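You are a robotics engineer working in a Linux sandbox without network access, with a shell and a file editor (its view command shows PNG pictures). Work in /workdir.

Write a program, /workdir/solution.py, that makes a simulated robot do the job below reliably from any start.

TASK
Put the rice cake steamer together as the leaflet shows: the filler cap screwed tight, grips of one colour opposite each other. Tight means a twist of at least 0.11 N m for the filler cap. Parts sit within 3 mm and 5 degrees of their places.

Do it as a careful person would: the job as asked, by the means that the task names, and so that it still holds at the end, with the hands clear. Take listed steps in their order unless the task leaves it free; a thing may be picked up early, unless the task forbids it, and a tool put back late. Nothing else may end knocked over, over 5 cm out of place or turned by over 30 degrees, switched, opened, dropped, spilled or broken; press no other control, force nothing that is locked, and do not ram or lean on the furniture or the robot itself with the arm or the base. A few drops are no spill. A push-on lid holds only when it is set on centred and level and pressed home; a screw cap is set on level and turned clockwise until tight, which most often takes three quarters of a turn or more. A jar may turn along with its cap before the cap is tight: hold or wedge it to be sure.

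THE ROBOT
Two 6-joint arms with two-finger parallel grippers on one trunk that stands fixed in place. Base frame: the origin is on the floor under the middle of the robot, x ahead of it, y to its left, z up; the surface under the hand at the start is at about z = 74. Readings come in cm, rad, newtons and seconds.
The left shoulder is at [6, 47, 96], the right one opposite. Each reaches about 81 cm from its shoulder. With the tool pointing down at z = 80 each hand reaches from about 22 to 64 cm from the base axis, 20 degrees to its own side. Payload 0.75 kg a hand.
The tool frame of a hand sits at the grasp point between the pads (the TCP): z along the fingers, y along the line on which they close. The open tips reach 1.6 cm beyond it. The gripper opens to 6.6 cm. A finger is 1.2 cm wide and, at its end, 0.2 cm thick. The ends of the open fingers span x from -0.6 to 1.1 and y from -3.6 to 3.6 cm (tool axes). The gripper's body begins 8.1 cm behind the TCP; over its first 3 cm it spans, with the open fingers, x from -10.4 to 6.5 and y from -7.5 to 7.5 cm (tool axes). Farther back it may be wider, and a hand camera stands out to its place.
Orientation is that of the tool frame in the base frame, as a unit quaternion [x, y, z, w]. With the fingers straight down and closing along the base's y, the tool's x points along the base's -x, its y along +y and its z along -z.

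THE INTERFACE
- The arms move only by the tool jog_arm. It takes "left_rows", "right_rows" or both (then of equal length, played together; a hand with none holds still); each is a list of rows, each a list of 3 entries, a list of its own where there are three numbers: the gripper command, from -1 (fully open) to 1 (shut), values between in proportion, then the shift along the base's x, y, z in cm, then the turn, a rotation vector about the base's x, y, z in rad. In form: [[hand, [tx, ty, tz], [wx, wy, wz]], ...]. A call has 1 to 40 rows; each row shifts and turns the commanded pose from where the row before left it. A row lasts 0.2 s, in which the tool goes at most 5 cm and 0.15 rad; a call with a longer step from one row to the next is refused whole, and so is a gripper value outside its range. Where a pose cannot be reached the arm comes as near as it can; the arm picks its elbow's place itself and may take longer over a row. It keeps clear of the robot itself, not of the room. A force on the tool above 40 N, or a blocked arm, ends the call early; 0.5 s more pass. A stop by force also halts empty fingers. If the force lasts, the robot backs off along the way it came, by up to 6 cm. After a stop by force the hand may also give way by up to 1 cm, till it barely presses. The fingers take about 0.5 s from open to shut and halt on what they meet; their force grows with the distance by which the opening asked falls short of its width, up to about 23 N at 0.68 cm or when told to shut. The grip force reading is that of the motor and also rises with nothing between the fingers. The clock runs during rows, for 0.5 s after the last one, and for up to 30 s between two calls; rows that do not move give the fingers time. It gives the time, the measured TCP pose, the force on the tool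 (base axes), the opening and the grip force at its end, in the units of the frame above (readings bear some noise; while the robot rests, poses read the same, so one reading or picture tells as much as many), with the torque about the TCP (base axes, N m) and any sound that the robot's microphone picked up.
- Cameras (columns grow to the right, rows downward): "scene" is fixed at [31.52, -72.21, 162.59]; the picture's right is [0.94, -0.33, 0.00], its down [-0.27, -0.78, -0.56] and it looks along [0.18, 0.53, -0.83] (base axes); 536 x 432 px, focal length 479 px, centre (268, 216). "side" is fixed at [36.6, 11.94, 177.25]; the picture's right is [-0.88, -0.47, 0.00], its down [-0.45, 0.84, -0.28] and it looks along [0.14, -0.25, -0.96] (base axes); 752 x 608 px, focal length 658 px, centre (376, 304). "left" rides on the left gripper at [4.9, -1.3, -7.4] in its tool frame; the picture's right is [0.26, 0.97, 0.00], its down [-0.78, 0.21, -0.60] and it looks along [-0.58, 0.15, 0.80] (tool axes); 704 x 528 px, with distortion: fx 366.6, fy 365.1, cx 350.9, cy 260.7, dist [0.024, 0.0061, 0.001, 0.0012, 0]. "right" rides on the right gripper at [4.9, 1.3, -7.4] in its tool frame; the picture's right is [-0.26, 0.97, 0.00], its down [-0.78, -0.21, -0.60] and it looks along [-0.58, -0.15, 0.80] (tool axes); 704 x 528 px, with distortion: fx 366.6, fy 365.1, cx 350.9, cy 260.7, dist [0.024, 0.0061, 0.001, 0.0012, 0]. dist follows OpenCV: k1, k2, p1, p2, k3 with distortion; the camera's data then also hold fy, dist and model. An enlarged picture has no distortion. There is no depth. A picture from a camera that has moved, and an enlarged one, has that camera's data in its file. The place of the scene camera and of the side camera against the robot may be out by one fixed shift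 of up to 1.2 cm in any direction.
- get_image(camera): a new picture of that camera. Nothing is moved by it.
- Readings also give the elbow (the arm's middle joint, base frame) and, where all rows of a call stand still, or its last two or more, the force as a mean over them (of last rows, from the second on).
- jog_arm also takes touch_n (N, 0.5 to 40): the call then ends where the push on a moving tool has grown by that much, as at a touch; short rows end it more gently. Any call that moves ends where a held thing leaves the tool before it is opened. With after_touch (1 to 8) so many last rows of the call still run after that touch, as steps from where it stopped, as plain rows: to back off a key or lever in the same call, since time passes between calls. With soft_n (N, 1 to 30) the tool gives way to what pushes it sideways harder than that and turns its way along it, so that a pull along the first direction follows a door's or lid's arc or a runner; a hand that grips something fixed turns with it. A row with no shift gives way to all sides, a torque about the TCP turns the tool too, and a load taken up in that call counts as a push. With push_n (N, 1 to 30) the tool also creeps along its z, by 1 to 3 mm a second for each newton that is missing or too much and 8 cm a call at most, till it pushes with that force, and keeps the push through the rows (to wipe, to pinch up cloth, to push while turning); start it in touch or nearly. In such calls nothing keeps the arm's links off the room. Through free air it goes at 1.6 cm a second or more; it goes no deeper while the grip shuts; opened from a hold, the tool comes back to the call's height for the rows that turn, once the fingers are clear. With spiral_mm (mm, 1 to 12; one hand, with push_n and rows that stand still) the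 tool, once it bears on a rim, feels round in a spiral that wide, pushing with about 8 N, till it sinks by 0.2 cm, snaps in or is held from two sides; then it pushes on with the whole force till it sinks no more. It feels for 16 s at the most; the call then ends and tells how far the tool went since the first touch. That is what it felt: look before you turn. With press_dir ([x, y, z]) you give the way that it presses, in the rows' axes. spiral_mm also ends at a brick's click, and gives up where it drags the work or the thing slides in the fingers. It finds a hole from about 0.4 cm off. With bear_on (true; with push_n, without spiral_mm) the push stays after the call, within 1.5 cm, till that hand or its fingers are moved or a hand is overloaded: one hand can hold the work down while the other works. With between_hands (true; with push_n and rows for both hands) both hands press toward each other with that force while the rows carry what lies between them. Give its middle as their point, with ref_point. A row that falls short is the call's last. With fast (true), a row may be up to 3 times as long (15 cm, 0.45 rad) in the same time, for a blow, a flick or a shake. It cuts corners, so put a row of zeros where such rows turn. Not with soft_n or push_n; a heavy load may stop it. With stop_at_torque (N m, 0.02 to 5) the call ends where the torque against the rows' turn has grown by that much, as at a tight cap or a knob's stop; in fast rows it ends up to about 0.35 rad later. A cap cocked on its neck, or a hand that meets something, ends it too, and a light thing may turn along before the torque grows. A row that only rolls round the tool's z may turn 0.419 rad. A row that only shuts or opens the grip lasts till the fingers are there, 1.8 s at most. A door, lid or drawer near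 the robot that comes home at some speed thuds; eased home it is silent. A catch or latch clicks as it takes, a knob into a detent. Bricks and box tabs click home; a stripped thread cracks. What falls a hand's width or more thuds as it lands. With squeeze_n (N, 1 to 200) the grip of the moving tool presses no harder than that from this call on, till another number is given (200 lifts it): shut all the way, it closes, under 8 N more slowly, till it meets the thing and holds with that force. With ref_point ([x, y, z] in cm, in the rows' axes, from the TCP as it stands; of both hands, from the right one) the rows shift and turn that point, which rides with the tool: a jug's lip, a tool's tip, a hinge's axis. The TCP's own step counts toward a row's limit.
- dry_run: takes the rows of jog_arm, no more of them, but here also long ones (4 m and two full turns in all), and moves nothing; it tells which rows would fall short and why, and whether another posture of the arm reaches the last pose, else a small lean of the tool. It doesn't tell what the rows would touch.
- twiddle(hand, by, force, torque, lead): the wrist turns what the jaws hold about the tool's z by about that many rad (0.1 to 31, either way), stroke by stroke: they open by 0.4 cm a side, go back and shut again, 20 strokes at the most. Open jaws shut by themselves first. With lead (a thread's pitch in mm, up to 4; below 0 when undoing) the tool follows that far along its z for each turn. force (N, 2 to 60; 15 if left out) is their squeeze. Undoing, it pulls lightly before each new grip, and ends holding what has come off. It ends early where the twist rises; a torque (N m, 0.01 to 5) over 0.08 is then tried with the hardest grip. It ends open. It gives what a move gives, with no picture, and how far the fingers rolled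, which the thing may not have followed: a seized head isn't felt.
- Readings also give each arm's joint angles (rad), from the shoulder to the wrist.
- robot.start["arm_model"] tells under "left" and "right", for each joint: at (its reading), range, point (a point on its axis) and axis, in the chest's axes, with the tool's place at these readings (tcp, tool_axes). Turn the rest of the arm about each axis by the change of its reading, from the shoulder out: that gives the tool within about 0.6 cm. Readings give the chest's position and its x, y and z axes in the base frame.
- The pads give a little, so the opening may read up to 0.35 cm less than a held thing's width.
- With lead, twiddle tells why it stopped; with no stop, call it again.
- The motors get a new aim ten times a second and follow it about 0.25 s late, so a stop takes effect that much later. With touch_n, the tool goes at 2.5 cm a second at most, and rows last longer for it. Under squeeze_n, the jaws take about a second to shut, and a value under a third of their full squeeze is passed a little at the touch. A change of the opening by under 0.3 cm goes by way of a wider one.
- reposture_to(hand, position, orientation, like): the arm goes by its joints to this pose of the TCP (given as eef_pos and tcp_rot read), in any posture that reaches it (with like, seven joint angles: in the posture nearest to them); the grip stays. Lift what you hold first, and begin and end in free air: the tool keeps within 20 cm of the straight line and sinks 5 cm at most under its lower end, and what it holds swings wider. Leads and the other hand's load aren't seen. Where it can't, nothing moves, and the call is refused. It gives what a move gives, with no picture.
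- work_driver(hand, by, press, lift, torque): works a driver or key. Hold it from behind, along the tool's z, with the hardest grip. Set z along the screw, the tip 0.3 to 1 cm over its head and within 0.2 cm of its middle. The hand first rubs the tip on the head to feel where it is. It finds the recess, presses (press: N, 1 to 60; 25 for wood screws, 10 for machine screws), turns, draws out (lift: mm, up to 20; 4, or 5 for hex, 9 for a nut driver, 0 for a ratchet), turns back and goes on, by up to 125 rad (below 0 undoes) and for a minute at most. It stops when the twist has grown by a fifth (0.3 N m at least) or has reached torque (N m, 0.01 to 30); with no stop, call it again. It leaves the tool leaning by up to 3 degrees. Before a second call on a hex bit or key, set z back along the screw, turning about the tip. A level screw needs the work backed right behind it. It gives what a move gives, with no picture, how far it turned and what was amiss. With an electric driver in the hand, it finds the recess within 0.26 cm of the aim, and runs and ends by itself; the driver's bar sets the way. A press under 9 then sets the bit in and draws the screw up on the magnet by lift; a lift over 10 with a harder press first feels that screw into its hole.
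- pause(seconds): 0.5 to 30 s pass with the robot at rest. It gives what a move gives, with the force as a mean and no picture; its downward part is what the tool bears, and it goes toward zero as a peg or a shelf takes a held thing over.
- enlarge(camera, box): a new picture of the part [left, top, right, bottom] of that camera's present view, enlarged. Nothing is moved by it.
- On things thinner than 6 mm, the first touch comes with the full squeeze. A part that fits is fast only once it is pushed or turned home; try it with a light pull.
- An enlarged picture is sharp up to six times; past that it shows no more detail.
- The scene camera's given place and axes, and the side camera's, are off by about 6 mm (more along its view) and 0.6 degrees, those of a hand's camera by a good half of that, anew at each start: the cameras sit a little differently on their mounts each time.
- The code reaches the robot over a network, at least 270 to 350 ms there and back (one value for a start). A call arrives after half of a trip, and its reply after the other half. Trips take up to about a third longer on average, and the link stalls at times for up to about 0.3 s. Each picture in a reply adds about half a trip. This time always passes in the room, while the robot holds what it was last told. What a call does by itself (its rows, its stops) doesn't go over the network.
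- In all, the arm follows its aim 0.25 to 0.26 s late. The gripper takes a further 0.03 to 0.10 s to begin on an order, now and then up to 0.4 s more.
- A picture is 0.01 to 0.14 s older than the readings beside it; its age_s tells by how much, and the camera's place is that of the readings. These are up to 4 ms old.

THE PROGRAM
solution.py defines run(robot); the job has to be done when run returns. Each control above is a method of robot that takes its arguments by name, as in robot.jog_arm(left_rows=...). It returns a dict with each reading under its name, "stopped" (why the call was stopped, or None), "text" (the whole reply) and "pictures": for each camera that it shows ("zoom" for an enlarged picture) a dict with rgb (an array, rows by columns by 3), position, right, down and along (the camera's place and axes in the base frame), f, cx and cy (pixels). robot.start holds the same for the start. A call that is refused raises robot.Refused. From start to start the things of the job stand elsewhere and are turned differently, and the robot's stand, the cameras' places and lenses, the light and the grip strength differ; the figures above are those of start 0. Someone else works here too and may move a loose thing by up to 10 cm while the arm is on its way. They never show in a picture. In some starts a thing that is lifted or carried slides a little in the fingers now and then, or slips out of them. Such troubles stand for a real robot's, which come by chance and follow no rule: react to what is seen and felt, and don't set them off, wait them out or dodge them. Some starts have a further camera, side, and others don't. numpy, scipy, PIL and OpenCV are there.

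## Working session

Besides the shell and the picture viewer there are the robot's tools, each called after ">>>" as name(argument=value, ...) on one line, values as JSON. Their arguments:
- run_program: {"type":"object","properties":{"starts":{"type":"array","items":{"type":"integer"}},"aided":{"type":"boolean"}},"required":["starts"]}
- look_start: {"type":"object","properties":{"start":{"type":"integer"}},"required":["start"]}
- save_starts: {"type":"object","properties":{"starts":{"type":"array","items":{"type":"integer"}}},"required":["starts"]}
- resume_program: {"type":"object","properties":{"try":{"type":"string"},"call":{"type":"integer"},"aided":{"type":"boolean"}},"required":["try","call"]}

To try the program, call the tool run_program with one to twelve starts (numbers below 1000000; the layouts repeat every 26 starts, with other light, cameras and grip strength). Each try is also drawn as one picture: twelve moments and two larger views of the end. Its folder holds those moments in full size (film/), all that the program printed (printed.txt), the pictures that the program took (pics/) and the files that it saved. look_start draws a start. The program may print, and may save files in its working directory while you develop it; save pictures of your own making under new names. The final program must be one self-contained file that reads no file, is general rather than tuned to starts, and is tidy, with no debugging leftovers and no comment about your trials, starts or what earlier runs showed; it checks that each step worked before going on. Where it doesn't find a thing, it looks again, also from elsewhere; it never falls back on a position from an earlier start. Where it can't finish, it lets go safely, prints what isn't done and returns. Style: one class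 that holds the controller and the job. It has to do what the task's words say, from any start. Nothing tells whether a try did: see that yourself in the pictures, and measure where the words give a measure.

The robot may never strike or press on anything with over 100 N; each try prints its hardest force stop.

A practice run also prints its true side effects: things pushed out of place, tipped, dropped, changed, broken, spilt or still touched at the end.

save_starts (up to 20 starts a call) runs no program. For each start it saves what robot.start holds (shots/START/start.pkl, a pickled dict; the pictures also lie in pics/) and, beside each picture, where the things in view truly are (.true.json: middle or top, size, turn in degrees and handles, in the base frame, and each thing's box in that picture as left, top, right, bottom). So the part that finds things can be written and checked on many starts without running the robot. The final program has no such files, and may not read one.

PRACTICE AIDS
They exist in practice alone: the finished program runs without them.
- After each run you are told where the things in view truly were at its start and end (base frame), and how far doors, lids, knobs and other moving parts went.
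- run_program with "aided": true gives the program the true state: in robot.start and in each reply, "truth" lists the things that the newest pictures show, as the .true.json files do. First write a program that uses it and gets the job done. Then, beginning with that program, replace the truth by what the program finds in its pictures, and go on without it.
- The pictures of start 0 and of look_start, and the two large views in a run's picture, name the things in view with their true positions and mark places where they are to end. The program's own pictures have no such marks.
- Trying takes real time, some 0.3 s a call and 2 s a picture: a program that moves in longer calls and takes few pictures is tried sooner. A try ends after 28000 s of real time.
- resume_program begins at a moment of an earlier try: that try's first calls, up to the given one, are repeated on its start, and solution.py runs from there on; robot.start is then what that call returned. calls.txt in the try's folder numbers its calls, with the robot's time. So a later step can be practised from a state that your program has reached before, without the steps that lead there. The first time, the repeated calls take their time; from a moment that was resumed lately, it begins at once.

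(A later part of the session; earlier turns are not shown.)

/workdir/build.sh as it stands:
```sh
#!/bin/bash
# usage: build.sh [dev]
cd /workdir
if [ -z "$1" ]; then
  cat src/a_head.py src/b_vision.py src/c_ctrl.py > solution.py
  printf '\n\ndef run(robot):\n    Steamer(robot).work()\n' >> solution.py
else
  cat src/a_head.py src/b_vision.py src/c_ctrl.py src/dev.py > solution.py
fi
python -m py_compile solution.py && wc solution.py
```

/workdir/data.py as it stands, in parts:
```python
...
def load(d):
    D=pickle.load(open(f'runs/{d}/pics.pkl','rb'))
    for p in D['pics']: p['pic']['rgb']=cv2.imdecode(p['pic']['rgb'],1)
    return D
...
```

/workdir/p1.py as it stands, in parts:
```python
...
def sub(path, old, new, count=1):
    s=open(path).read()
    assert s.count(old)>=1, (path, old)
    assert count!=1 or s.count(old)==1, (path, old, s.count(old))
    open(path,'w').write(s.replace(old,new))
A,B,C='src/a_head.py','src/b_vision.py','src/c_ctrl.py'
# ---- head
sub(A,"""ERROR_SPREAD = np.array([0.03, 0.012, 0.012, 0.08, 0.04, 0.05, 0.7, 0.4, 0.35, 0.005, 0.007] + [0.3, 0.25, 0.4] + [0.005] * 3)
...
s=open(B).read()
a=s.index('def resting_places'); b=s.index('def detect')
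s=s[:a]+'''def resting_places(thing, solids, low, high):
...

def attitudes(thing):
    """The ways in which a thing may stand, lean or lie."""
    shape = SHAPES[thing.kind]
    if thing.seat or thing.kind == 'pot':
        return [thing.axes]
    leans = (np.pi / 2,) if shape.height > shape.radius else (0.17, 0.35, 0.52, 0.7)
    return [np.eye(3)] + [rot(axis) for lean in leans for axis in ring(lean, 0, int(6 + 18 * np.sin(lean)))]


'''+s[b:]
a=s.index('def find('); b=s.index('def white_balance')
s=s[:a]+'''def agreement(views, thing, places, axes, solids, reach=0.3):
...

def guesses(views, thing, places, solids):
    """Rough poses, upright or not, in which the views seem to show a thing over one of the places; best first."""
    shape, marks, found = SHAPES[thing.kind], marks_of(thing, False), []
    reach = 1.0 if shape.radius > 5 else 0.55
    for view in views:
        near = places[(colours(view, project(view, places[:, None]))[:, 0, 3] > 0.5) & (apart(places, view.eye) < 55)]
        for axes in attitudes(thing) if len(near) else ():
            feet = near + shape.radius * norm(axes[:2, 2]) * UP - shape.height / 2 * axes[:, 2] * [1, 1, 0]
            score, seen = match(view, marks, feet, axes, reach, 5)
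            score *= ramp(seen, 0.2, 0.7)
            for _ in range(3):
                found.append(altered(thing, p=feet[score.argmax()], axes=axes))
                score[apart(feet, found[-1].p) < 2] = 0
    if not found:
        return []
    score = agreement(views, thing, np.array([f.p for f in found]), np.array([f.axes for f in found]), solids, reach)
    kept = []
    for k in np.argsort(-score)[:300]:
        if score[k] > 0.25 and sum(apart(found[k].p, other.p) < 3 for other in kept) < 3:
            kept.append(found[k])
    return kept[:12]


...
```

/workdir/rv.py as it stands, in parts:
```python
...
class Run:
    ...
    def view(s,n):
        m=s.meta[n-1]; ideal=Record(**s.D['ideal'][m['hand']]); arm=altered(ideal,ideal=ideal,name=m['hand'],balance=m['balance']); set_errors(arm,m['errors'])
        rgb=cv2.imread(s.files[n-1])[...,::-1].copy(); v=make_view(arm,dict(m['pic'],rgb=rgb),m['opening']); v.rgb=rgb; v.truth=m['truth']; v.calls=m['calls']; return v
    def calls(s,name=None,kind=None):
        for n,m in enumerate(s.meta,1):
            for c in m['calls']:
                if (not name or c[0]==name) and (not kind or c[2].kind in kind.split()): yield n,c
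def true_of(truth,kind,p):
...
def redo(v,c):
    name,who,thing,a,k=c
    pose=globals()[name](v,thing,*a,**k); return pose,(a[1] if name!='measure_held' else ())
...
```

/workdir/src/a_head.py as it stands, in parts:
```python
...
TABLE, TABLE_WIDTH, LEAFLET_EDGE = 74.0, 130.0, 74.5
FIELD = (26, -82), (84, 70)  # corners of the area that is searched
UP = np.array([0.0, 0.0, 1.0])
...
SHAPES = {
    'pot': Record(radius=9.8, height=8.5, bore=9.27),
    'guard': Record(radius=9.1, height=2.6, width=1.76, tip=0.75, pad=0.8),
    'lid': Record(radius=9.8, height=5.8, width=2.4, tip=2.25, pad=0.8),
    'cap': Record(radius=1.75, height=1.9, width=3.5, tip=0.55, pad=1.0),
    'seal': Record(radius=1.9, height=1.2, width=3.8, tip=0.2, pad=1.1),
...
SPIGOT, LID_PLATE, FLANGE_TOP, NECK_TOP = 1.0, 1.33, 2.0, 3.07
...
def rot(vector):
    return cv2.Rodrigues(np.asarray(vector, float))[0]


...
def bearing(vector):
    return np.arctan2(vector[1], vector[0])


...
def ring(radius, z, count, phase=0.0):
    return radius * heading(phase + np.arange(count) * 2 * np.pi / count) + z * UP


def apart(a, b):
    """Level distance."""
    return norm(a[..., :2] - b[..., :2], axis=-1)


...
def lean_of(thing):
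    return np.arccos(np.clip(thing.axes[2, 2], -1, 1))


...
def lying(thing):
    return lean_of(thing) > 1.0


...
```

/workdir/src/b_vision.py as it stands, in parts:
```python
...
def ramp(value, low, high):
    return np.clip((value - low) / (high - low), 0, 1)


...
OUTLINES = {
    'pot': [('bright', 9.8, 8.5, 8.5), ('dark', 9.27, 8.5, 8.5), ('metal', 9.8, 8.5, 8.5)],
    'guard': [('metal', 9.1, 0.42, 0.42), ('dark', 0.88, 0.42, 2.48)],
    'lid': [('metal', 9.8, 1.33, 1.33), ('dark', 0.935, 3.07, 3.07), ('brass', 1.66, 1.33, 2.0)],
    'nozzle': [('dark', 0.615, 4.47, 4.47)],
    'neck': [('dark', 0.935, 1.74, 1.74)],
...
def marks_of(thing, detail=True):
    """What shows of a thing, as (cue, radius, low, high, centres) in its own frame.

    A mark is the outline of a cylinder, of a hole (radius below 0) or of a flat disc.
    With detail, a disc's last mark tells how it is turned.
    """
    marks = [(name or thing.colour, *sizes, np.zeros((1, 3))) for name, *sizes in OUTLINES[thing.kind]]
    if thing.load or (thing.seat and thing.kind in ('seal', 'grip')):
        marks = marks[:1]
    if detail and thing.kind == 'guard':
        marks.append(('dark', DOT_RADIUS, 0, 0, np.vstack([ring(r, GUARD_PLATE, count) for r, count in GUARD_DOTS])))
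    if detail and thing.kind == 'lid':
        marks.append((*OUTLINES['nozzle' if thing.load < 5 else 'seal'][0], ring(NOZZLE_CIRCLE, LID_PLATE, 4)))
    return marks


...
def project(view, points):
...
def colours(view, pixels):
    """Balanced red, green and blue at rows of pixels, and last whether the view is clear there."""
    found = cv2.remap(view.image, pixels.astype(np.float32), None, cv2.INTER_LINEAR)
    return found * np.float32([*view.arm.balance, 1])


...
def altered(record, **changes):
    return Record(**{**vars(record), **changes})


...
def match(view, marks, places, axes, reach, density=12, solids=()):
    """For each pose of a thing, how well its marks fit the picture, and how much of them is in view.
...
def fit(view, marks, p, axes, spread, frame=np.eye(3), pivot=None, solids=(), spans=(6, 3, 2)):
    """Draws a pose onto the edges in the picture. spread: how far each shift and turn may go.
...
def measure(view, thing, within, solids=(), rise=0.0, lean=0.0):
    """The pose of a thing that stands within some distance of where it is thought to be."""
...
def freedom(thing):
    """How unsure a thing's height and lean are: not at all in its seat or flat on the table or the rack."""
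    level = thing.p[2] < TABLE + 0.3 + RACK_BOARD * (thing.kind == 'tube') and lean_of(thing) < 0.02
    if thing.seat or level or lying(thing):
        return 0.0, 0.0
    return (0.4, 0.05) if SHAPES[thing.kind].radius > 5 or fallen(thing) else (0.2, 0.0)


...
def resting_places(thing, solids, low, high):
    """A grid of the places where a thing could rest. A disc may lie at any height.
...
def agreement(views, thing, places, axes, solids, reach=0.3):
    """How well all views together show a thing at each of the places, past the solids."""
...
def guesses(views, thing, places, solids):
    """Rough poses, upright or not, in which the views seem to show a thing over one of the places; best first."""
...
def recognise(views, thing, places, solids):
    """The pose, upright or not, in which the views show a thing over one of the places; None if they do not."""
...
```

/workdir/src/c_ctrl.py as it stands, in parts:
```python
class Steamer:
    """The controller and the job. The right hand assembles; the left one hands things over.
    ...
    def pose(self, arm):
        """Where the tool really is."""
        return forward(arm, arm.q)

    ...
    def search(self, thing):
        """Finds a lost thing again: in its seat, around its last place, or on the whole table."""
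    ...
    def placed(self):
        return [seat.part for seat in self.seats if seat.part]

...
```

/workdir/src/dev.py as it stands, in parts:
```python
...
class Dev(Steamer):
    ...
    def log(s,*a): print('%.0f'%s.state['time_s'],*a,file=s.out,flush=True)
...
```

```bash
cd /workdir && cat mock.py | cut -c1-260; cat mk.sh
```

```text
exec(open('lay.py').read().split("if __name__")[0]); exec(open('src/c_ctrl.py').read())
class Robot:
    class Refused(Exception): pass
    def __init__(s,i): s.start=pickle.load(open(f'shots/{i}/start.pkl','rb'))
class Mock(Steamer):
    def __init__(s,i,verbose=False):
        super().__init__(Robot(i)); s.i=i; s.rows=0; s.pics=0; s.calls=0; s.events=[]; s.op={'left':6.6,'right':6.6}; s.verbose=verbose; s.worst=[]
    def opening(s,arm): return s.op[arm.name]
    def jog(s,arm,steps,**o):
        s.rows+=len(steps); s.calls+=1; arm.parked=False
        s.op[arm.name]=(1-arm.grip)*3.3
        if arm.grip==1 and s.want: s.op[arm.name]=SHAPES[s.want.kind].width-.1
    want=None
    def follow(s,arm,path,touching=False):
        s.jog(arm,path); S=s.solids(); O=hand_outline(s.opening(arm)); other=s.left if arm is s.right else s.right
        po,Ro=s.pose(other); Po=np.vstack([hand_outline(6.6)@Ro.T+po,np.linspace(po-other.hand*Ro[:,2],elbow_of(other,other.q),8)])
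        caller=sys._getframe(1).f_code.co_name; m=9; mo=99; k=None; lim=None
        for p,R in path:
            q=inverse(arm,p,R); r=s.room(arm,p,R,S,O)
            if r.min()<m: m=r.min(); k=S[r.argmin()]
            P=np.vstack([O@R.T+p,np.linspace(p-arm.hand*R[:,2],elbow_of(arm,q),8)])
            mo=min(mo,cKDTree(Po).query(P)[0].min())
            M=s.state['arm_model'][arm.name]; side=np.sign(M['axis'][0][2]); rg=np.sort(np.array(M['range'])[JOINTS]*np.array([side,1,1,side,1,side])[:,None],axis=1)
            bad=(q<rg[:,0]+.01)|(q>rg[:,1]-.01)
            if bad.any() or norm(forward(arm,q)[0]-p)>.05: lim=(np.flatnonzero(bad),q)
        arm.q=q
        if (caller=='travel' and m<.6 and k[3]<99) or m<-.3 and caller!='glide' and k[3]<99 or mo<6 or lim: s.events.append(f'[{s.stage} {caller} room {m:.1f} {k} other {mo:.0f} lim {lim}]')
    stage='survey'
    def steer(s,arm,offset,goal,step=.3,within=np.inf):
        p,R=s.pose(arm); n=int(abs((goal-p-R@offset)[2])/step)+1; s.calls+=n; s.rows+=2*n
        arm.q=inverse(arm,goal-R@offset,R); return True
    def borne(s,arm): return 0
    def wiggle(s,arm,goal): s.steer(arm,arm.hold.foot,goal)
    def look(s,arm):
        s.pics+=1; pic=dict(s.state['pictures'][arm.name]); p,R=s.pose(arm); ax=R@arm.mount[1]
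        pic.update(position=p+R@arm.mount[0],right=ax[:,0],down=ax[:,1],along=ax[:,2])
        arm.view=make_view(arm,pic,s.opening(arm)); return arm.view
    def locate(s,view,thing,within):
        seen=match(view,marks_of(thing,False),thing.p[None],thing.axes,.3,10,s.solids(thing))[1][0]
        if seen<.33: s.events.append(f'[{s.stage} {sys._getframe(1).f_code.co_name} seen {thing.kind} {seen:.2f}]')
        return True
    def check_hold(s,arm):
        g=globals(); old=g['measure_held']; g['measure_held']=lambda v,t,h:Record(p=v.p+v.R@h.foot,axes=v.R@h.axes,share=1,count=99)
        try: return super().check_hold(arm)
        finally: g['measure_held']=old
    def turn_cap(s,arm):
        s.strokes=getattr(s,'strokes',0)+1; arm.q[5]=STROKE; return s.strokes>3
    def inspect(s,arm,thing,seat):
        g=globals(); old=g['measure_seated']
        def m(v,t,e,solids):
            seen=match(v,marks_of(t),t.p[None],t.axes,.3,10,solids)[1][0]
            if seen<.45: s.events.append(f'[{s.stage} seated seen {seen:.2f}]')
            return Record(p=t.p,axes=t.axes,score=1,share=1,seen=1,sits=True)
        g['measure_seated']=m
        try: return super().inspect(arm,thing,seat)
        finally: g['measure_seated']=old
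    def sight_guide(s,arm,seat,az):
        g=globals(); old=g['measure']
        def m(v,t,w,solids=(),**k):
            seen=match(v,marks_of(t),t.p[None],t.axes,.3,10,solids)[1][0]
            if seen<.7: s.events.append(f'[{s.stage} guide seen {seen:.2f}]')
            return Record(p=t.p,axes=t.axes,score=1,share=1,seen=1)
        g['measure']=m
        try: return super().sight_guide(arm,seat,az)
        finally: g['measure']=old
    def survey(s):
        g=globals(); g['white_balance']=lambda v:np.ones(3)
        s.things=[make_thing(t.kind,t.colour,t.p) for t in layout(s.i)]
        for t,u in zip(s.things,layout(s.i)): t.axes=u.axes
        s.pot,s.guard,s.lid=(next(t for t in s.things if t.kind==k) for k in('pot','guard','lid'))
        low=np.min([t.p[:2]-SHAPES[t.kind].radius for t in s.things],0); high=np.max([t.p[:2]+SHAPES[t.kind].radius for t in s.things],0)
        ry=np.mean([t.p[1] for t in s.things if t.kind=='tube']); e=iter([1,max(ry+96-high[1],50-high[1],4),25]); g['table_edge']=lambda *a:next(e)
        s.map_table([]); s.sweep()
        for arm,disc in((s.right,s.guard),(s.left,s.lid)):
            list(s.overlook(arm,disc.p,CLOSE_UPS)); list(s.overlook(arm,s.pot.p,CLOSE_UPS[:1]))
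    def pick(s,plan):
        assert s.hops<22
        s.want=plan.thing; s.stage=('in ' if plan.seat else 'hop ')+plan.thing.kind; super().pick(plan)
    def let_go(s,arm): s.want=None; super().let_go(arm)
    def grasp(s,plan): s.want=plan.thing; super().grasp(plan)
    def screw(s,arm): s.rows+=60
    def put_down(s,plan):
        t=plan.arm.hold.thing; p=t.p.copy(); super().put_down(plan); s.hops+=1
        s.events.append('%s:%s(%d,%d)>(%d,%d)t%d'%(plan.arm.name[0],t.kind,*p[:2],*t.p[:2],round(np.degrees(plan.tilt))))
    hops=0
    def drag(s,pl):
        s.stage='drag'; s.events.append('%s:POT(%d,%d)>(%d,%d)c%.0f'%(pl.arm.name[0],*s.pot.p[:2],*pl.foot[:2],pl.cost)); super().drag(pl)
    def install(s,plan):
        thing=plan.thing
        if plan.cost>6 or plan.tilt>.4: s.events.append(f'IN:{thing.kind}/c{plan.cost:.0f}t{np.degrees(plan.tilt):.0f}')
        super().install(plan)
    def rehearse(s,routes,bound):
        t=time.time(); e=super().rehearse(routes,bound); s.tried.append(round(e))
        if s.verbose: print([np.array(r)[:,:2].round().tolist() if r else [] for r in routes],round(e,1),round(time.time()-t,1))
        return e
    tried=[]
if __name__=='__main__':
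    for i in map(int,sys.argv[1:]):
        t=time.time(); m=Mock(i,len(sys.argv)==2); m.tried=[]
        if len(layout(i))!=16: print(i,'layout has',len(layout(i)))
        try: m.work()
        except AssertionError: pass
        print(f'== {i} cpu {time.time()-t:.0f} rows {m.rows} calls {m.calls} pics {m.pics} hops {m.hops} best {min(m.tried,default=0)} of {len(m.tried)} left {sum(not x.part for x in m.seats)}',' '.join(m.events),flush=True)
export OMP_NUM_THREADS=1 OPENBLAS_NUM_THREADS=1
(python mock.py $(seq 0 12) > tmp/mk0.txt 2>&1 & python mock.py $(seq 13 25) > tmp/mk1.txt 2>&1; wait); cat tmp/mk0.txt tmp/mk1.txt > tmp/mk.txt
```

```bash
cd /workdir && cat > rec.py <<'E'
exec(open('rv.py').read().split("if __name__")[0]); exec(open('src/c_ctrl.py').read())
import re
def searches(run):
    L=open(f'runs/{run}/log.txt').read().split('\n'); R=Run(run); S=pickle.load(open(f'runs/{run}/snaps.pkl','rb')); last=0
    for i,l in enumerate(L):
        m=re.search(r'#(\d+)',l)
        if m: last=int(m[1])
        if ' SEARCH ' in l:
            call=int(L[i-1].split()[-1]); n=last+1
            while n<=len(R.meta) and R.meta[n-1]['who']!='overlook': n+=1
            if n+2>len(R.meta): continue
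            s=Steamer.__new__(Steamer); vars(s).update(pickle.loads(S[call])); s.left,s.right=s.arms
            yield R,s,next(t for t in s.things if t.lost),n,call
def test(R,s,thing,n,scope=16):
    views=[R.view(k) for k in range(n,n+3)]
    solids=s.solids(s.pot,*s.placed()) if thing is s.pot or thing.seat else s.solids()
    places=resting_places(thing,solids,np.maximum(thing.p[:2]-scope,s.table[0]),np.minimum(thing.p[:2]+scope,(FIELD[1][0],s.table[1,1])))
    t=time.time(); pose=recognise(views,thing,places,solids); T=sum((v.truth for v in views),[])
    if pose:
        mid=pose.p+(pose.axes[:,2]-UP)*SHAPES[thing.kind].height/2; f,tilt=true_of(T,thing.kind,mid)
        print(R.d,n,thing.kind,pose.p,'err',mid-f,'lean %.0f/%.0f'%(np.degrees(lean_of(pose)),tilt),'sh %.2f'%pose.share,'%.0fs'%(time.time()-t),flush=True)
    else: print(R.d,n,thing.kind,'NONE',true_of(T,thing.kind,thing.p),'%.0fs'%(time.time()-t),flush=True)
    return views,pose,solids
if __name__=='__main__':
    for run in sys.argv[1:]:
        for k,(R,s,thing,n,call) in enumerate(searches(run)):
            if k<3: test(R,s,thing,n)
E
export OMP_NUM_THREADS=1; python rec.py 018_start110 018_start101 018_start104 018_start109 018_start111 016_start13 016_start17 016_start10
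```

```text
018_start110 41 guard [ 57.2  -26.39  78.32] err [-0.18 -0.09  0.07] lean 28/28 sh 0.98 13s
018_start101 62 lid [67.53 14.41 74.06] err [-0.16 -0.1   0.06] lean 0/0 sh 0.96 5s
018_start104 65 lid [56.3  -5.13 74.  ] err [-0.2  -0.43  0.  ] lean 0/0 sh 0.92 5s
018_start104 105 seal [42.51 -8.65 74.2 ] err [-0.26 -0.38  0.15] lean 22/0 sh 0.78 3s
018_start104 184 lid NONE (array([ 46.2, -72.5,  81.5]), 0) 1s
018_start109 188 grip [40.64 41.46 74.  ] err [-0.26 -0.14  0.05] lean 0/0 sh 0.80 2s
018_start111 91 cap [ 59.76 -22.22  84.58] err [-0.15  0.08  0.08] lean 90/0 sh 0.93 1s
018_start111 101 cap NONE (array([ 60.7 , -47.4 ,  78.75]), 19) 1s
018_start111 101 lid NONE (array([ 60.7, -47.3,  76.7]), 19) 1sTraceback (most recent call last):
  File "/workdir/rec.py", line 26, in <module>
    for k,(R,s,thing,n,call) in enumerate(searches(run)):
                                ~~~~~~~~~^^^^^^^^^^^^^^^
  File "/workdir/rec.py", line 4, in searches
    L=open(f'runs/{run}/log.txt').read().split('\n'); R=Run(run); S=pickle.load(open(f'runs/{run}/snaps.pkl','rb')); last=0
                                                                                ~~~~^^^^^^^^^^^^^^^^^^^^^^^^^^^^^^
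FileNotFoundError: [Errno 2] No such file or directory: 'runs/016_start13/snaps.pkl'
```

```bash
cd /workdir && cat > t7.py <<'E'
exec(open('rec.py').read().split("if __name__=='__main__':\n    for run")[0])
def dbg(R,s,thing,n,scope=16):
    views=[R.view(k) for k in range(n,n+3)]
    solids=s.solids(s.pot,*s.placed()) if thing is s.pot or thing.seat else s.solids()
    places=resting_places(thing,solids,np.maximum(thing.p[:2]-scope,s.table[0]),np.minimum(thing.p[:2]+scope,(FIELD[1][0],s.table[1,1])))
    for guess in guesses(views, thing, places, solids):
        view = max(views, key=lambda view: agreement([view], guess, guess.p[None], guess.axes, solids, 0.6))
        rise, lean = freedom(guess)
        rough = fit(view, marks_of(guess, False), guess.p, guess.axes,[0.8, 0.8, 2 * rise, 2 * lean, 2 * lean, 0.2 * lying(guess)], solids=solids, spans=(14, 8, 4))
        pose = measure(view, altered(guess, p=rough.p, axes=rough.axes), 0.3, solids, rise, lean)
        print('  ',guess.p,'%.0f'%np.degrees(lean_of(guess)),'->',pose.p,'%.0f'%np.degrees(lean_of(pose)),'sh %.2f ag %.2f'%(pose.share,agreement(views, guess, pose.p[None], pose.axes, solids)[0]))
for k,(R,s,thing,n,call) in enumerate(searches(sys.argv[1])):
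    if str(n) in sys.argv[2:]: print(thing.kind,n); dbg(R,s,thing,n)
E
python t7.py 018_start104 105 184; python t7.py 018_start110 41;  python t7.py 018_start109 188; python rv.py 018_start104 184 185
```

```text
seal 105
   [41.98 -8.73 74.65] 20 -> [42.51 -8.65 74.2 ] 22 sh 0.78 ag 0.77
   [41.98 -8.73 74.65] 20 -> [42.51 -8.65 74.2 ] 22 sh 0.78 ag 0.77
   [41.98 -8.73 74.65] 20 -> [42.51 -8.65 74.2 ] 22 sh 0.78 ag 0.77
   [41.31  6.88 75.22] 40 -> [40.09  8.25 75.21] 54 sh 0.00 ag 0.16
   [41.31  6.88 75.22] 40 -> [40.09  8.25 75.21] 54 sh 0.00 ag 0.16
   [35.87  4.44 74.65] 20 -> [36.5   4.18 74.53] 19 sh 0.18 ag 0.11
   [35.85  4.53 74.94] 30 -> [36.43  4.49 74.7 ] 28 sh 0.13 ag 0.13
   [35.8   1.96 74.65] 20 -> [36.06  2.1  74.64] 21 sh 0.13 ag 0.19
   [35.8  -7.04 74.65] 20 -> [35.92 -7.15 74.81] 21 sh 0.12 ag 0.18
   [42.2   5.96 75.22] 40 -> [42.87  5.99 75.33] 46 sh 0.15 ag 0.12
   [35.69 -7.07 74.94] 30 -> [35.68 -7.28 74.82] 30 sh 0.11 ag 0.19
   [35.69 -7.07 74.94] 30 -> [35.68 -7.28 74.82] 30 sh 0.11 ag 0.19
lid 184
   [ 46.18 -72.96  81.5 ] 0 -> [ 46.24 -73.07  81.5 ] 0 sh 0.52 ag 0.21
   [ 46.18 -72.96  81.5 ] 0 -> [ 46.24 -73.07  81.5 ] 0 sh 0.52 ag 0.21
   [ 46.18 -71.76  81.5 ] 0 -> [ 46.24 -73.07  81.5 ] 0 sh 0.51 ag 0.21
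guard 41
   [ 57.42 -26.66  78.52] 30 -> [ 57.2  -26.39  78.32] 28 sh 0.98 ag 0.87
   [ 57.42 -26.66  78.52] 30 -> [ 57.2  -26.39  78.32] 28 sh 0.98 ag 0.87
   [ 57.42 -26.66  78.52] 30 -> [ 57.2  -26.39  78.32] 28 sh 0.98 ag 0.87
   [51.85 -5.27 88.26] 40 -> [50.81 -5.76 88.57] 37 sh 0.42 ag 0.43
   [66.47 -1.97 88.26] 40 -> [66.11 -2.43 88.6 ] 39 sh 0.19 ag 0.31
   [ 39.13 -18.23  88.26] 40 -> [ 39.76 -20.24  92.63] 23 sh 0.13 ag 0.45
   [66.63 -3.75 88.26] 40 -> [65.85 -3.84 88.93] 44 sh 0.56 ag 0.38
   [66.63 -3.75 88.26] 40 -> [65.85 -3.84 88.93] 44 sh 0.56 ag 0.38
   [52.75 -5.27 88.26] 40 -> [52.26 -6.03 88.65] 41 sh 0.67 ag 0.48
   [ 39.7  -18.01  88.26] 40 -> [ 39.79 -20.14  92.65] 25 sh 0.14 ag 0.46
   [ 40.45 -18.47  88.26] 40 -> [ 39.89 -20.19  92.44] 22 sh 0.18 ag 0.51
   [ 54.1  -10.81  85.46] 40 -> [ 53.76 -11.58  85.63] 38 sh 0.10 ag 0.17
grip 188
   [40.8  41.27 74.  ] 0 -> [40.64 41.46 74.  ] 0 sh 0.80 ag 0.92
   [40.8  41.27 74.  ] 0 -> [40.64 41.46 74.  ] 0 sh 0.80 ag 0.92
   [40.8  41.27 74.  ] 0 -> [40.64 41.46 74.  ] 0 sh 0.80 ag 0.92
   [44.05 40.56 75.85] 90 -> [44.31 40.09 75.85] 90 sh 0.32 ag 0.44
   [44.65 40.56 75.85] 90 -> [44.4  40.85 75.85] 90 sh 0.34 ag 0.46
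   [44.65 40.56 75.85] 90 -> [44.4  40.85 75.85] 90 sh 0.34 ag 0.46
   [37.54 40.56 75.85] 90 -> [37.48 41.15 75.85] 90 sh 0.30 ag 0.43
   [37.54 40.56 75.85] 90 -> [37.48 41.15 75.85] 90 sh 0.30 ag 0.43
   [37.82 39.3  75.85] 90 -> [37.56 40.47 75.85] 90 sh 0.26 ag 0.30
   [37.82 43.25 75.85] 90 -> [37.68 42.47 75.85] 90 sh 0.23 ag 0.42
   [38.85 43.82 75.85] 90 -> [38.13 43.29 75.85] 90 sh 0.26 ag 0.37
   [42.77 44.85 75.85] 90 -> [42.64 44.91 75.85] 90 sh 0.15 ag 0.27
```

View /workdir/tmp/m1.png

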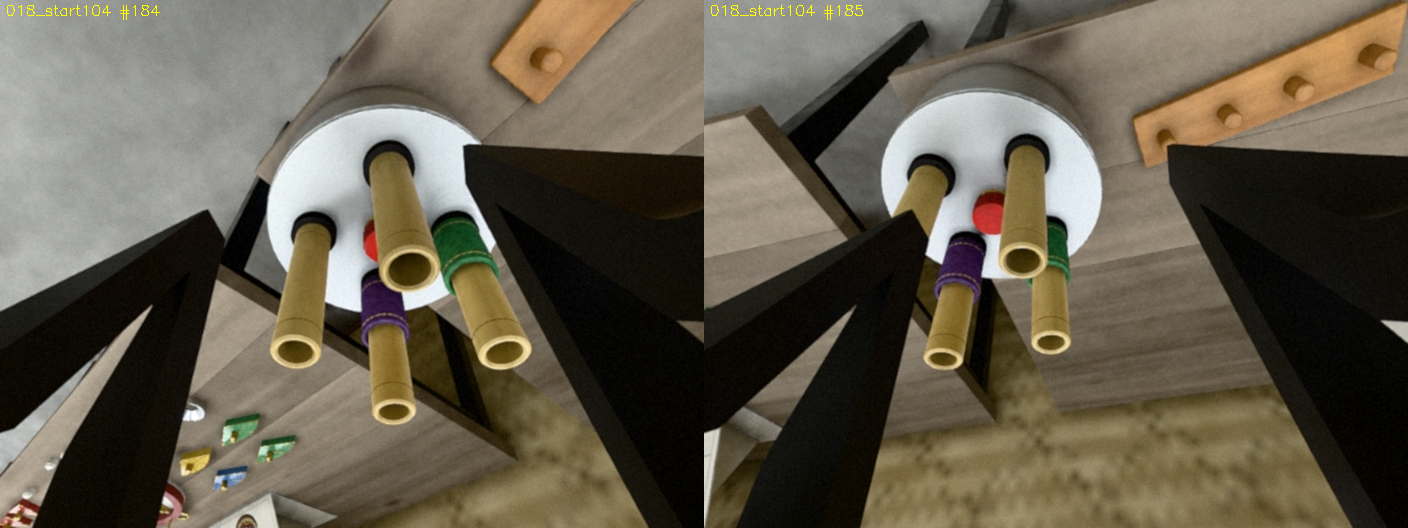

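```bash
cd /workdir && cat > p2.py <<'E'
exec(open('p1.py').read().split('# ---- head')[0])
s=open(B).read()
a=s.index('def attitudes'); b=s.index('def detect')
s=s[:a]+'''def attitudes(thing):
    """The ways in which a thing may stand, then those in which it may lean or lie."""
    shape = SHAPES[thing.kind]
    if thing.seat or thing.kind == 'pot':
        return [[thing.axes]]
    leans = (np.pi / 2,) if shape.height > shape.radius else (0.17, 0.35, 0.52, 0.7)
    return [[np.eye(3)], [rot(axis) for lean in leans for axis in ring(lean, 0, int(6 + 18 * np.sin(lean)))]]


'''+s[b:]
a=s.index('def guesses'); b=s.index('def white_balance')
s=s[:a]+'''def guesses(views, thing, places, ways, solids):
    """Rough poses, turned in one of the ways, in which the views seem to show a thing over one of the places."""
    shape, marks, found = SHAPES[thing.kind], marks_of(thing, False), {}
    reach = 1.0 if shape.radius > 5 else 0.55
    for view in views:
        near = places[(colours(view, project(view, places[:, None]))[:, 0, 3] > 0.5) & (apart(places, view.eye) < 55)]
        for way, axes in enumerate(ways if len(near) else ()):
            feet = near + shape.radius * norm(axes[:2, 2]) * UP - shape.height / 2 * axes[:, 2] * [1, 1, 0]
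            score, seen = match(view, marks, feet, axes, reach, 5)
            score *= ramp(seen, 0.2, 0.7) * (feet[:, 2] < TABLE + 11)
            for _ in range(3):
                foot = feet[score.argmax()]
                found[(way, *foot)] = altered(thing, p=foot, axes=axes)
                score[apart(feet, foot) < 2] = 0
    found, kept = list(found.values()), []
    if found:
        feet, axes = np.array([f.p for f in found]), np.array([f.axes for f in found])
        for k in np.argsort(-agreement(views, thing, feet, axes, solids, reach)):
            if len(kept) < 12 and sum(apart(feet[k], other.p) < 3 for other in kept) < 3:
                kept.append(found[k])
    return kept


def recognise(views, thing, places, solids):
    """The pose, upright or not, in which the views show a thing over one of the places; None if they do not."""
    best, most = None, 0.22
    for ways in attitudes(thing):
        for guess in guesses(views, thing, places, ways, solids) if most < 0.55 else ():
            view = max(views, key=lambda view: agreement([view], guess, guess.p[None], guess.axes, solids, 0.6))
            rise, lean = freedom(guess)
            rough = fit(view, marks_of(guess, False), guess.p, guess.axes,
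                        [0.8, 0.8, 2 * rise, 2 * lean, 2 * lean, 0.2 * lying(guess)], solids=solids, spans=(14, 8, 4))
            pose = measure(view, altered(guess, p=rough.p, axes=rough.axes), 0.3, solids, rise, lean)
            merit = pose.share * agreement(views, guess, pose.p[None], pose.axes, solids)[0] - 0.06 * bool(rise)
            if pose.share > 0.45 and pose.seen > 0.35 and merit > most:
                best, most = pose, merit
    return best


'''+s[b:]
open(B,'w').write(s)
sub(B,'''        marks = marks[:1]
''','''        marks = marks[:1]
    if thing.load:
        name, radius, low, high = OUTLINES['cap'][0]
        marks.append((name, radius, low + FLANGE_TOP, high + FLANGE_TOP, np.zeros((1, 3))))
''')
E
python p2.py && ./build.sh dev && export OMP_NUM_THREADS=1 && python rec.py 018_start110 018_start101 018_start104 018_start109 018_start111
cat > t8.py <<'E'
exec(open('rv.py').read().split("if __name__")[0])
out=[]
new=marks_of
def old(t,detail=True):
    m=new(t,detail); return [x for x in m if not(t.load and x[0]=='red')]
for d in sorted(glob.glob('runs/018*')):
    R=Run(d[5:]); E=[]
    for n,c in R.calls('measure','lid'):
        if c[1]!='inspect' or not c[2].load: continue
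        v=R.view(n); row=[]
        for f in (old,new):
            marks_of=f; pose,S=redo(v,c); t,_=true_of(v.truth,'lid',pose.p); yaw=[x['yaw'] for x in v.truth if x['name']=='steamer lid']
            row.append([pose.share,pose.score,*(pose.p-t)[:2],(np.degrees(bearing(pose.axes[:,0]))-(yaw or [np.nan])[0])%90-45])
        E.append(row)
    if E:
        E=np.array(E); E[:,:,2:4]-=np.nanmedian(E[:,:,2:4],axis=(0,1)); out.append(E)
E=np.vstack(out)
for k in (0,1): print(len(E),'sh',np.percentile(E[:,k,0],[0,5,50]),'sc',np.percentile(E[:,k,1],[0,5,50]),'err',np.nanpercentile(np.hypot(E[:,k,2],E[:,k,3]),[50,95,100]),'yaw',np.nanpercentile(abs(E[:,k,4]),[50,95,100]))
E
python t8.py
```

```text
 1870 12154 99180 solution.py
018_start110 41 guard [ 57.2  -26.4   78.31] err [-0.18 -0.09  0.06] lean 28/28 sh 0.98 5s
018_start101 62 lid [67.57 14.38 74.  ] err [-0.13 -0.12  0.  ] lean 0/0 sh 0.96 1s
018_start104 65 lid [56.3  -5.13 74.  ] err [-0.2  -0.43  0.  ] lean 0/0 sh 0.92 1s
018_start104 105 seal [42.61 -8.82 74.  ] err [-0.19 -0.32  0.  ] lean 0/0 sh 0.97 0s
018_start104 184 lid NONE (array([ 46.2, -72.5,  81.5]), 0) 2s
018_start109 188 grip [40.64 41.46 74.  ] err [-0.26 -0.14  0.05] lean 0/0 sh 0.80 0s
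018_start111 91 cap [ 59.   -22.7   83.46] err [-0.1   0.1  -0.09] lean 0/0 sh 1.00 0s
018_start111 101 cap NONE (array([ 60.7 , -47.4 ,  78.75]), 19) 1s
018_start111 101 lid NONE (array([ 60.7, -47.3,  76.7]), 19) 1s
138 sh [0.4  0.5  0.81] sc [0.19 0.38 0.81] err [0.04 0.16 0.29] yaw [0.26 0.64 1.39]
138 sh [0.5  0.55 0.82] sc [0.17 0.55 0.87] err [0.05 0.14 0.27] yaw [0.25 0.65 1.4 ]
```

```bash
cd /workdir && sed -i 's/for guess in guesses(views, thing, places, solids):/for guess in [g for w in attitudes(thing) for g in guesses(views, thing, places, w, solids)]:/' t7.py && python t7.py 018_start104 184 194
```

```text
lid 184
   [ 46.18 -72.96  81.5 ] 0 -> [ 46.19 -73.09  81.5 ] 0 sh 0.54 ag 0.28
   [ 46.18 -71.76  81.5 ] 0 -> [ 46.24 -73.07  81.5 ] 0 sh 0.46 ag 0.27
   [ 44.98 -74.16  81.5 ] 0 -> [ 45.46 -73.65  81.5 ] 0 sh 0.18 ag 0.15
   [ 43.78 -74.16  81.5 ] 0 -> [ 43.96 -74.37  81.5 ] 0 sh 0.17 ag 0.08
   [ 36.58 -77.76  81.5 ] 0 -> [ 36.2  -78.19  81.5 ] 0 sh 0.19 ag 0.06
   [ 48.58 -69.36  81.5 ] 0 -> [ 48.07 -69.14  81.5 ] 0 sh 0.19 ag 0.03
   [ 40.18 -65.76  81.5 ] 0 -> [ 40.21 -65.85  81.5 ] 0 sh 0.03 ag 0.05
   [ 42.58 -66.96  81.5 ] 0 -> [ 42.75 -66.84  81.5 ] 0 sh 0.07 ag 0.01
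lid 194
   [ 46.18 -72.96  81.5 ] 0 -> [ 46.21 -73.08  81.5 ] 0 sh 0.54 ag 0.28
   [ 44.98 -72.96  81.5 ] 0 -> [ 46.22 -73.08  81.5 ] 0 sh 0.54 ag 0.28
   [ 46.18 -75.36  81.5 ] 0 -> [ 45.84 -75.43  81.5 ] 0 sh 0.15 ag 0.05
   [ 36.58 -77.76  81.5 ] 0 -> [ 36.22 -78.19  81.5 ] 0 sh 0.21 ag 0.06
   [ 40.18 -65.76  81.5 ] 0 -> [ 39.51 -65.71  81.5 ] 0 sh 0.04 ag 0.04
   [ 42.58 -74.16  81.5 ] 0 -> [ 44.92 -74.01  81.5 ] 0 sh 0.21 ag 0.10
```

```bash
cd /workdir && ls && wc -l src/*.py && cat build.sh && grep -n "0.22" src/b_vision.py src/c_ctrl.py
```

```text
__pycache__
an1.py
an10.py
an11.py
an2.py
an3.py
an4.py
an5.py
an6.py
an7.py
an8.py
an9.py
base0.py
build.sh
data.py
dims.py
dims2.py
dims3.py
dims4.py
dump.py
e1.py
e2.py
e3.py
e4.py
ev.py
kin0.py
lay.py
lay2.py
lay3.py
mk.sh
mock.py
mont.py
p1.py
p2.py
pics
plan0.py
plan1.py
rec.py
res.py
runs
rv.py
shots
solution.py
src
src_old3
src_old5
src_old6
src_old7
st.py
start0
t1.py
t2.py
t3.py
t4.py
t5.py
t6.py
t7.py
t8.py
tmp
tr.py
v1.py
v10.py
v11.py
v12.py
v13.py
v14.py
v15.py
v16.py
v17.py
v18.py
v19.py
v2.py
v20.py
v3.py
v4.py
v5.py
v6.py
v7.py
v8.py
v9.py
vis0.py
vt.py
  293 src/a_head.py
  509 src/b_vision.py
  967 src/c_ctrl.py
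  101 src/dev.py
 1870 total
#!/bin/bash
# usage: build.sh [dev]
cd /workdir
if [ -z "$1" ]; then
  cat src/a_head.py src/b_vision.py src/c_ctrl.py > solution.py
  printf '\n\ndef run(robot):\n    Steamer(robot).work()\n' >> solution.py
else
  cat src/a_head.py src/b_vision.py src/c_ctrl.py src/dev.py > solution.py
fi
python -m py_compile solution.py && wc solution.py
src/b_vision.py:15:    'yellow': lambda u, v, light: ramp(v, -0.05, -0.22) * ramp(abs(u), 0.22, 0.13),
src/b_vision.py:418:    best, most = None, 0.22
```

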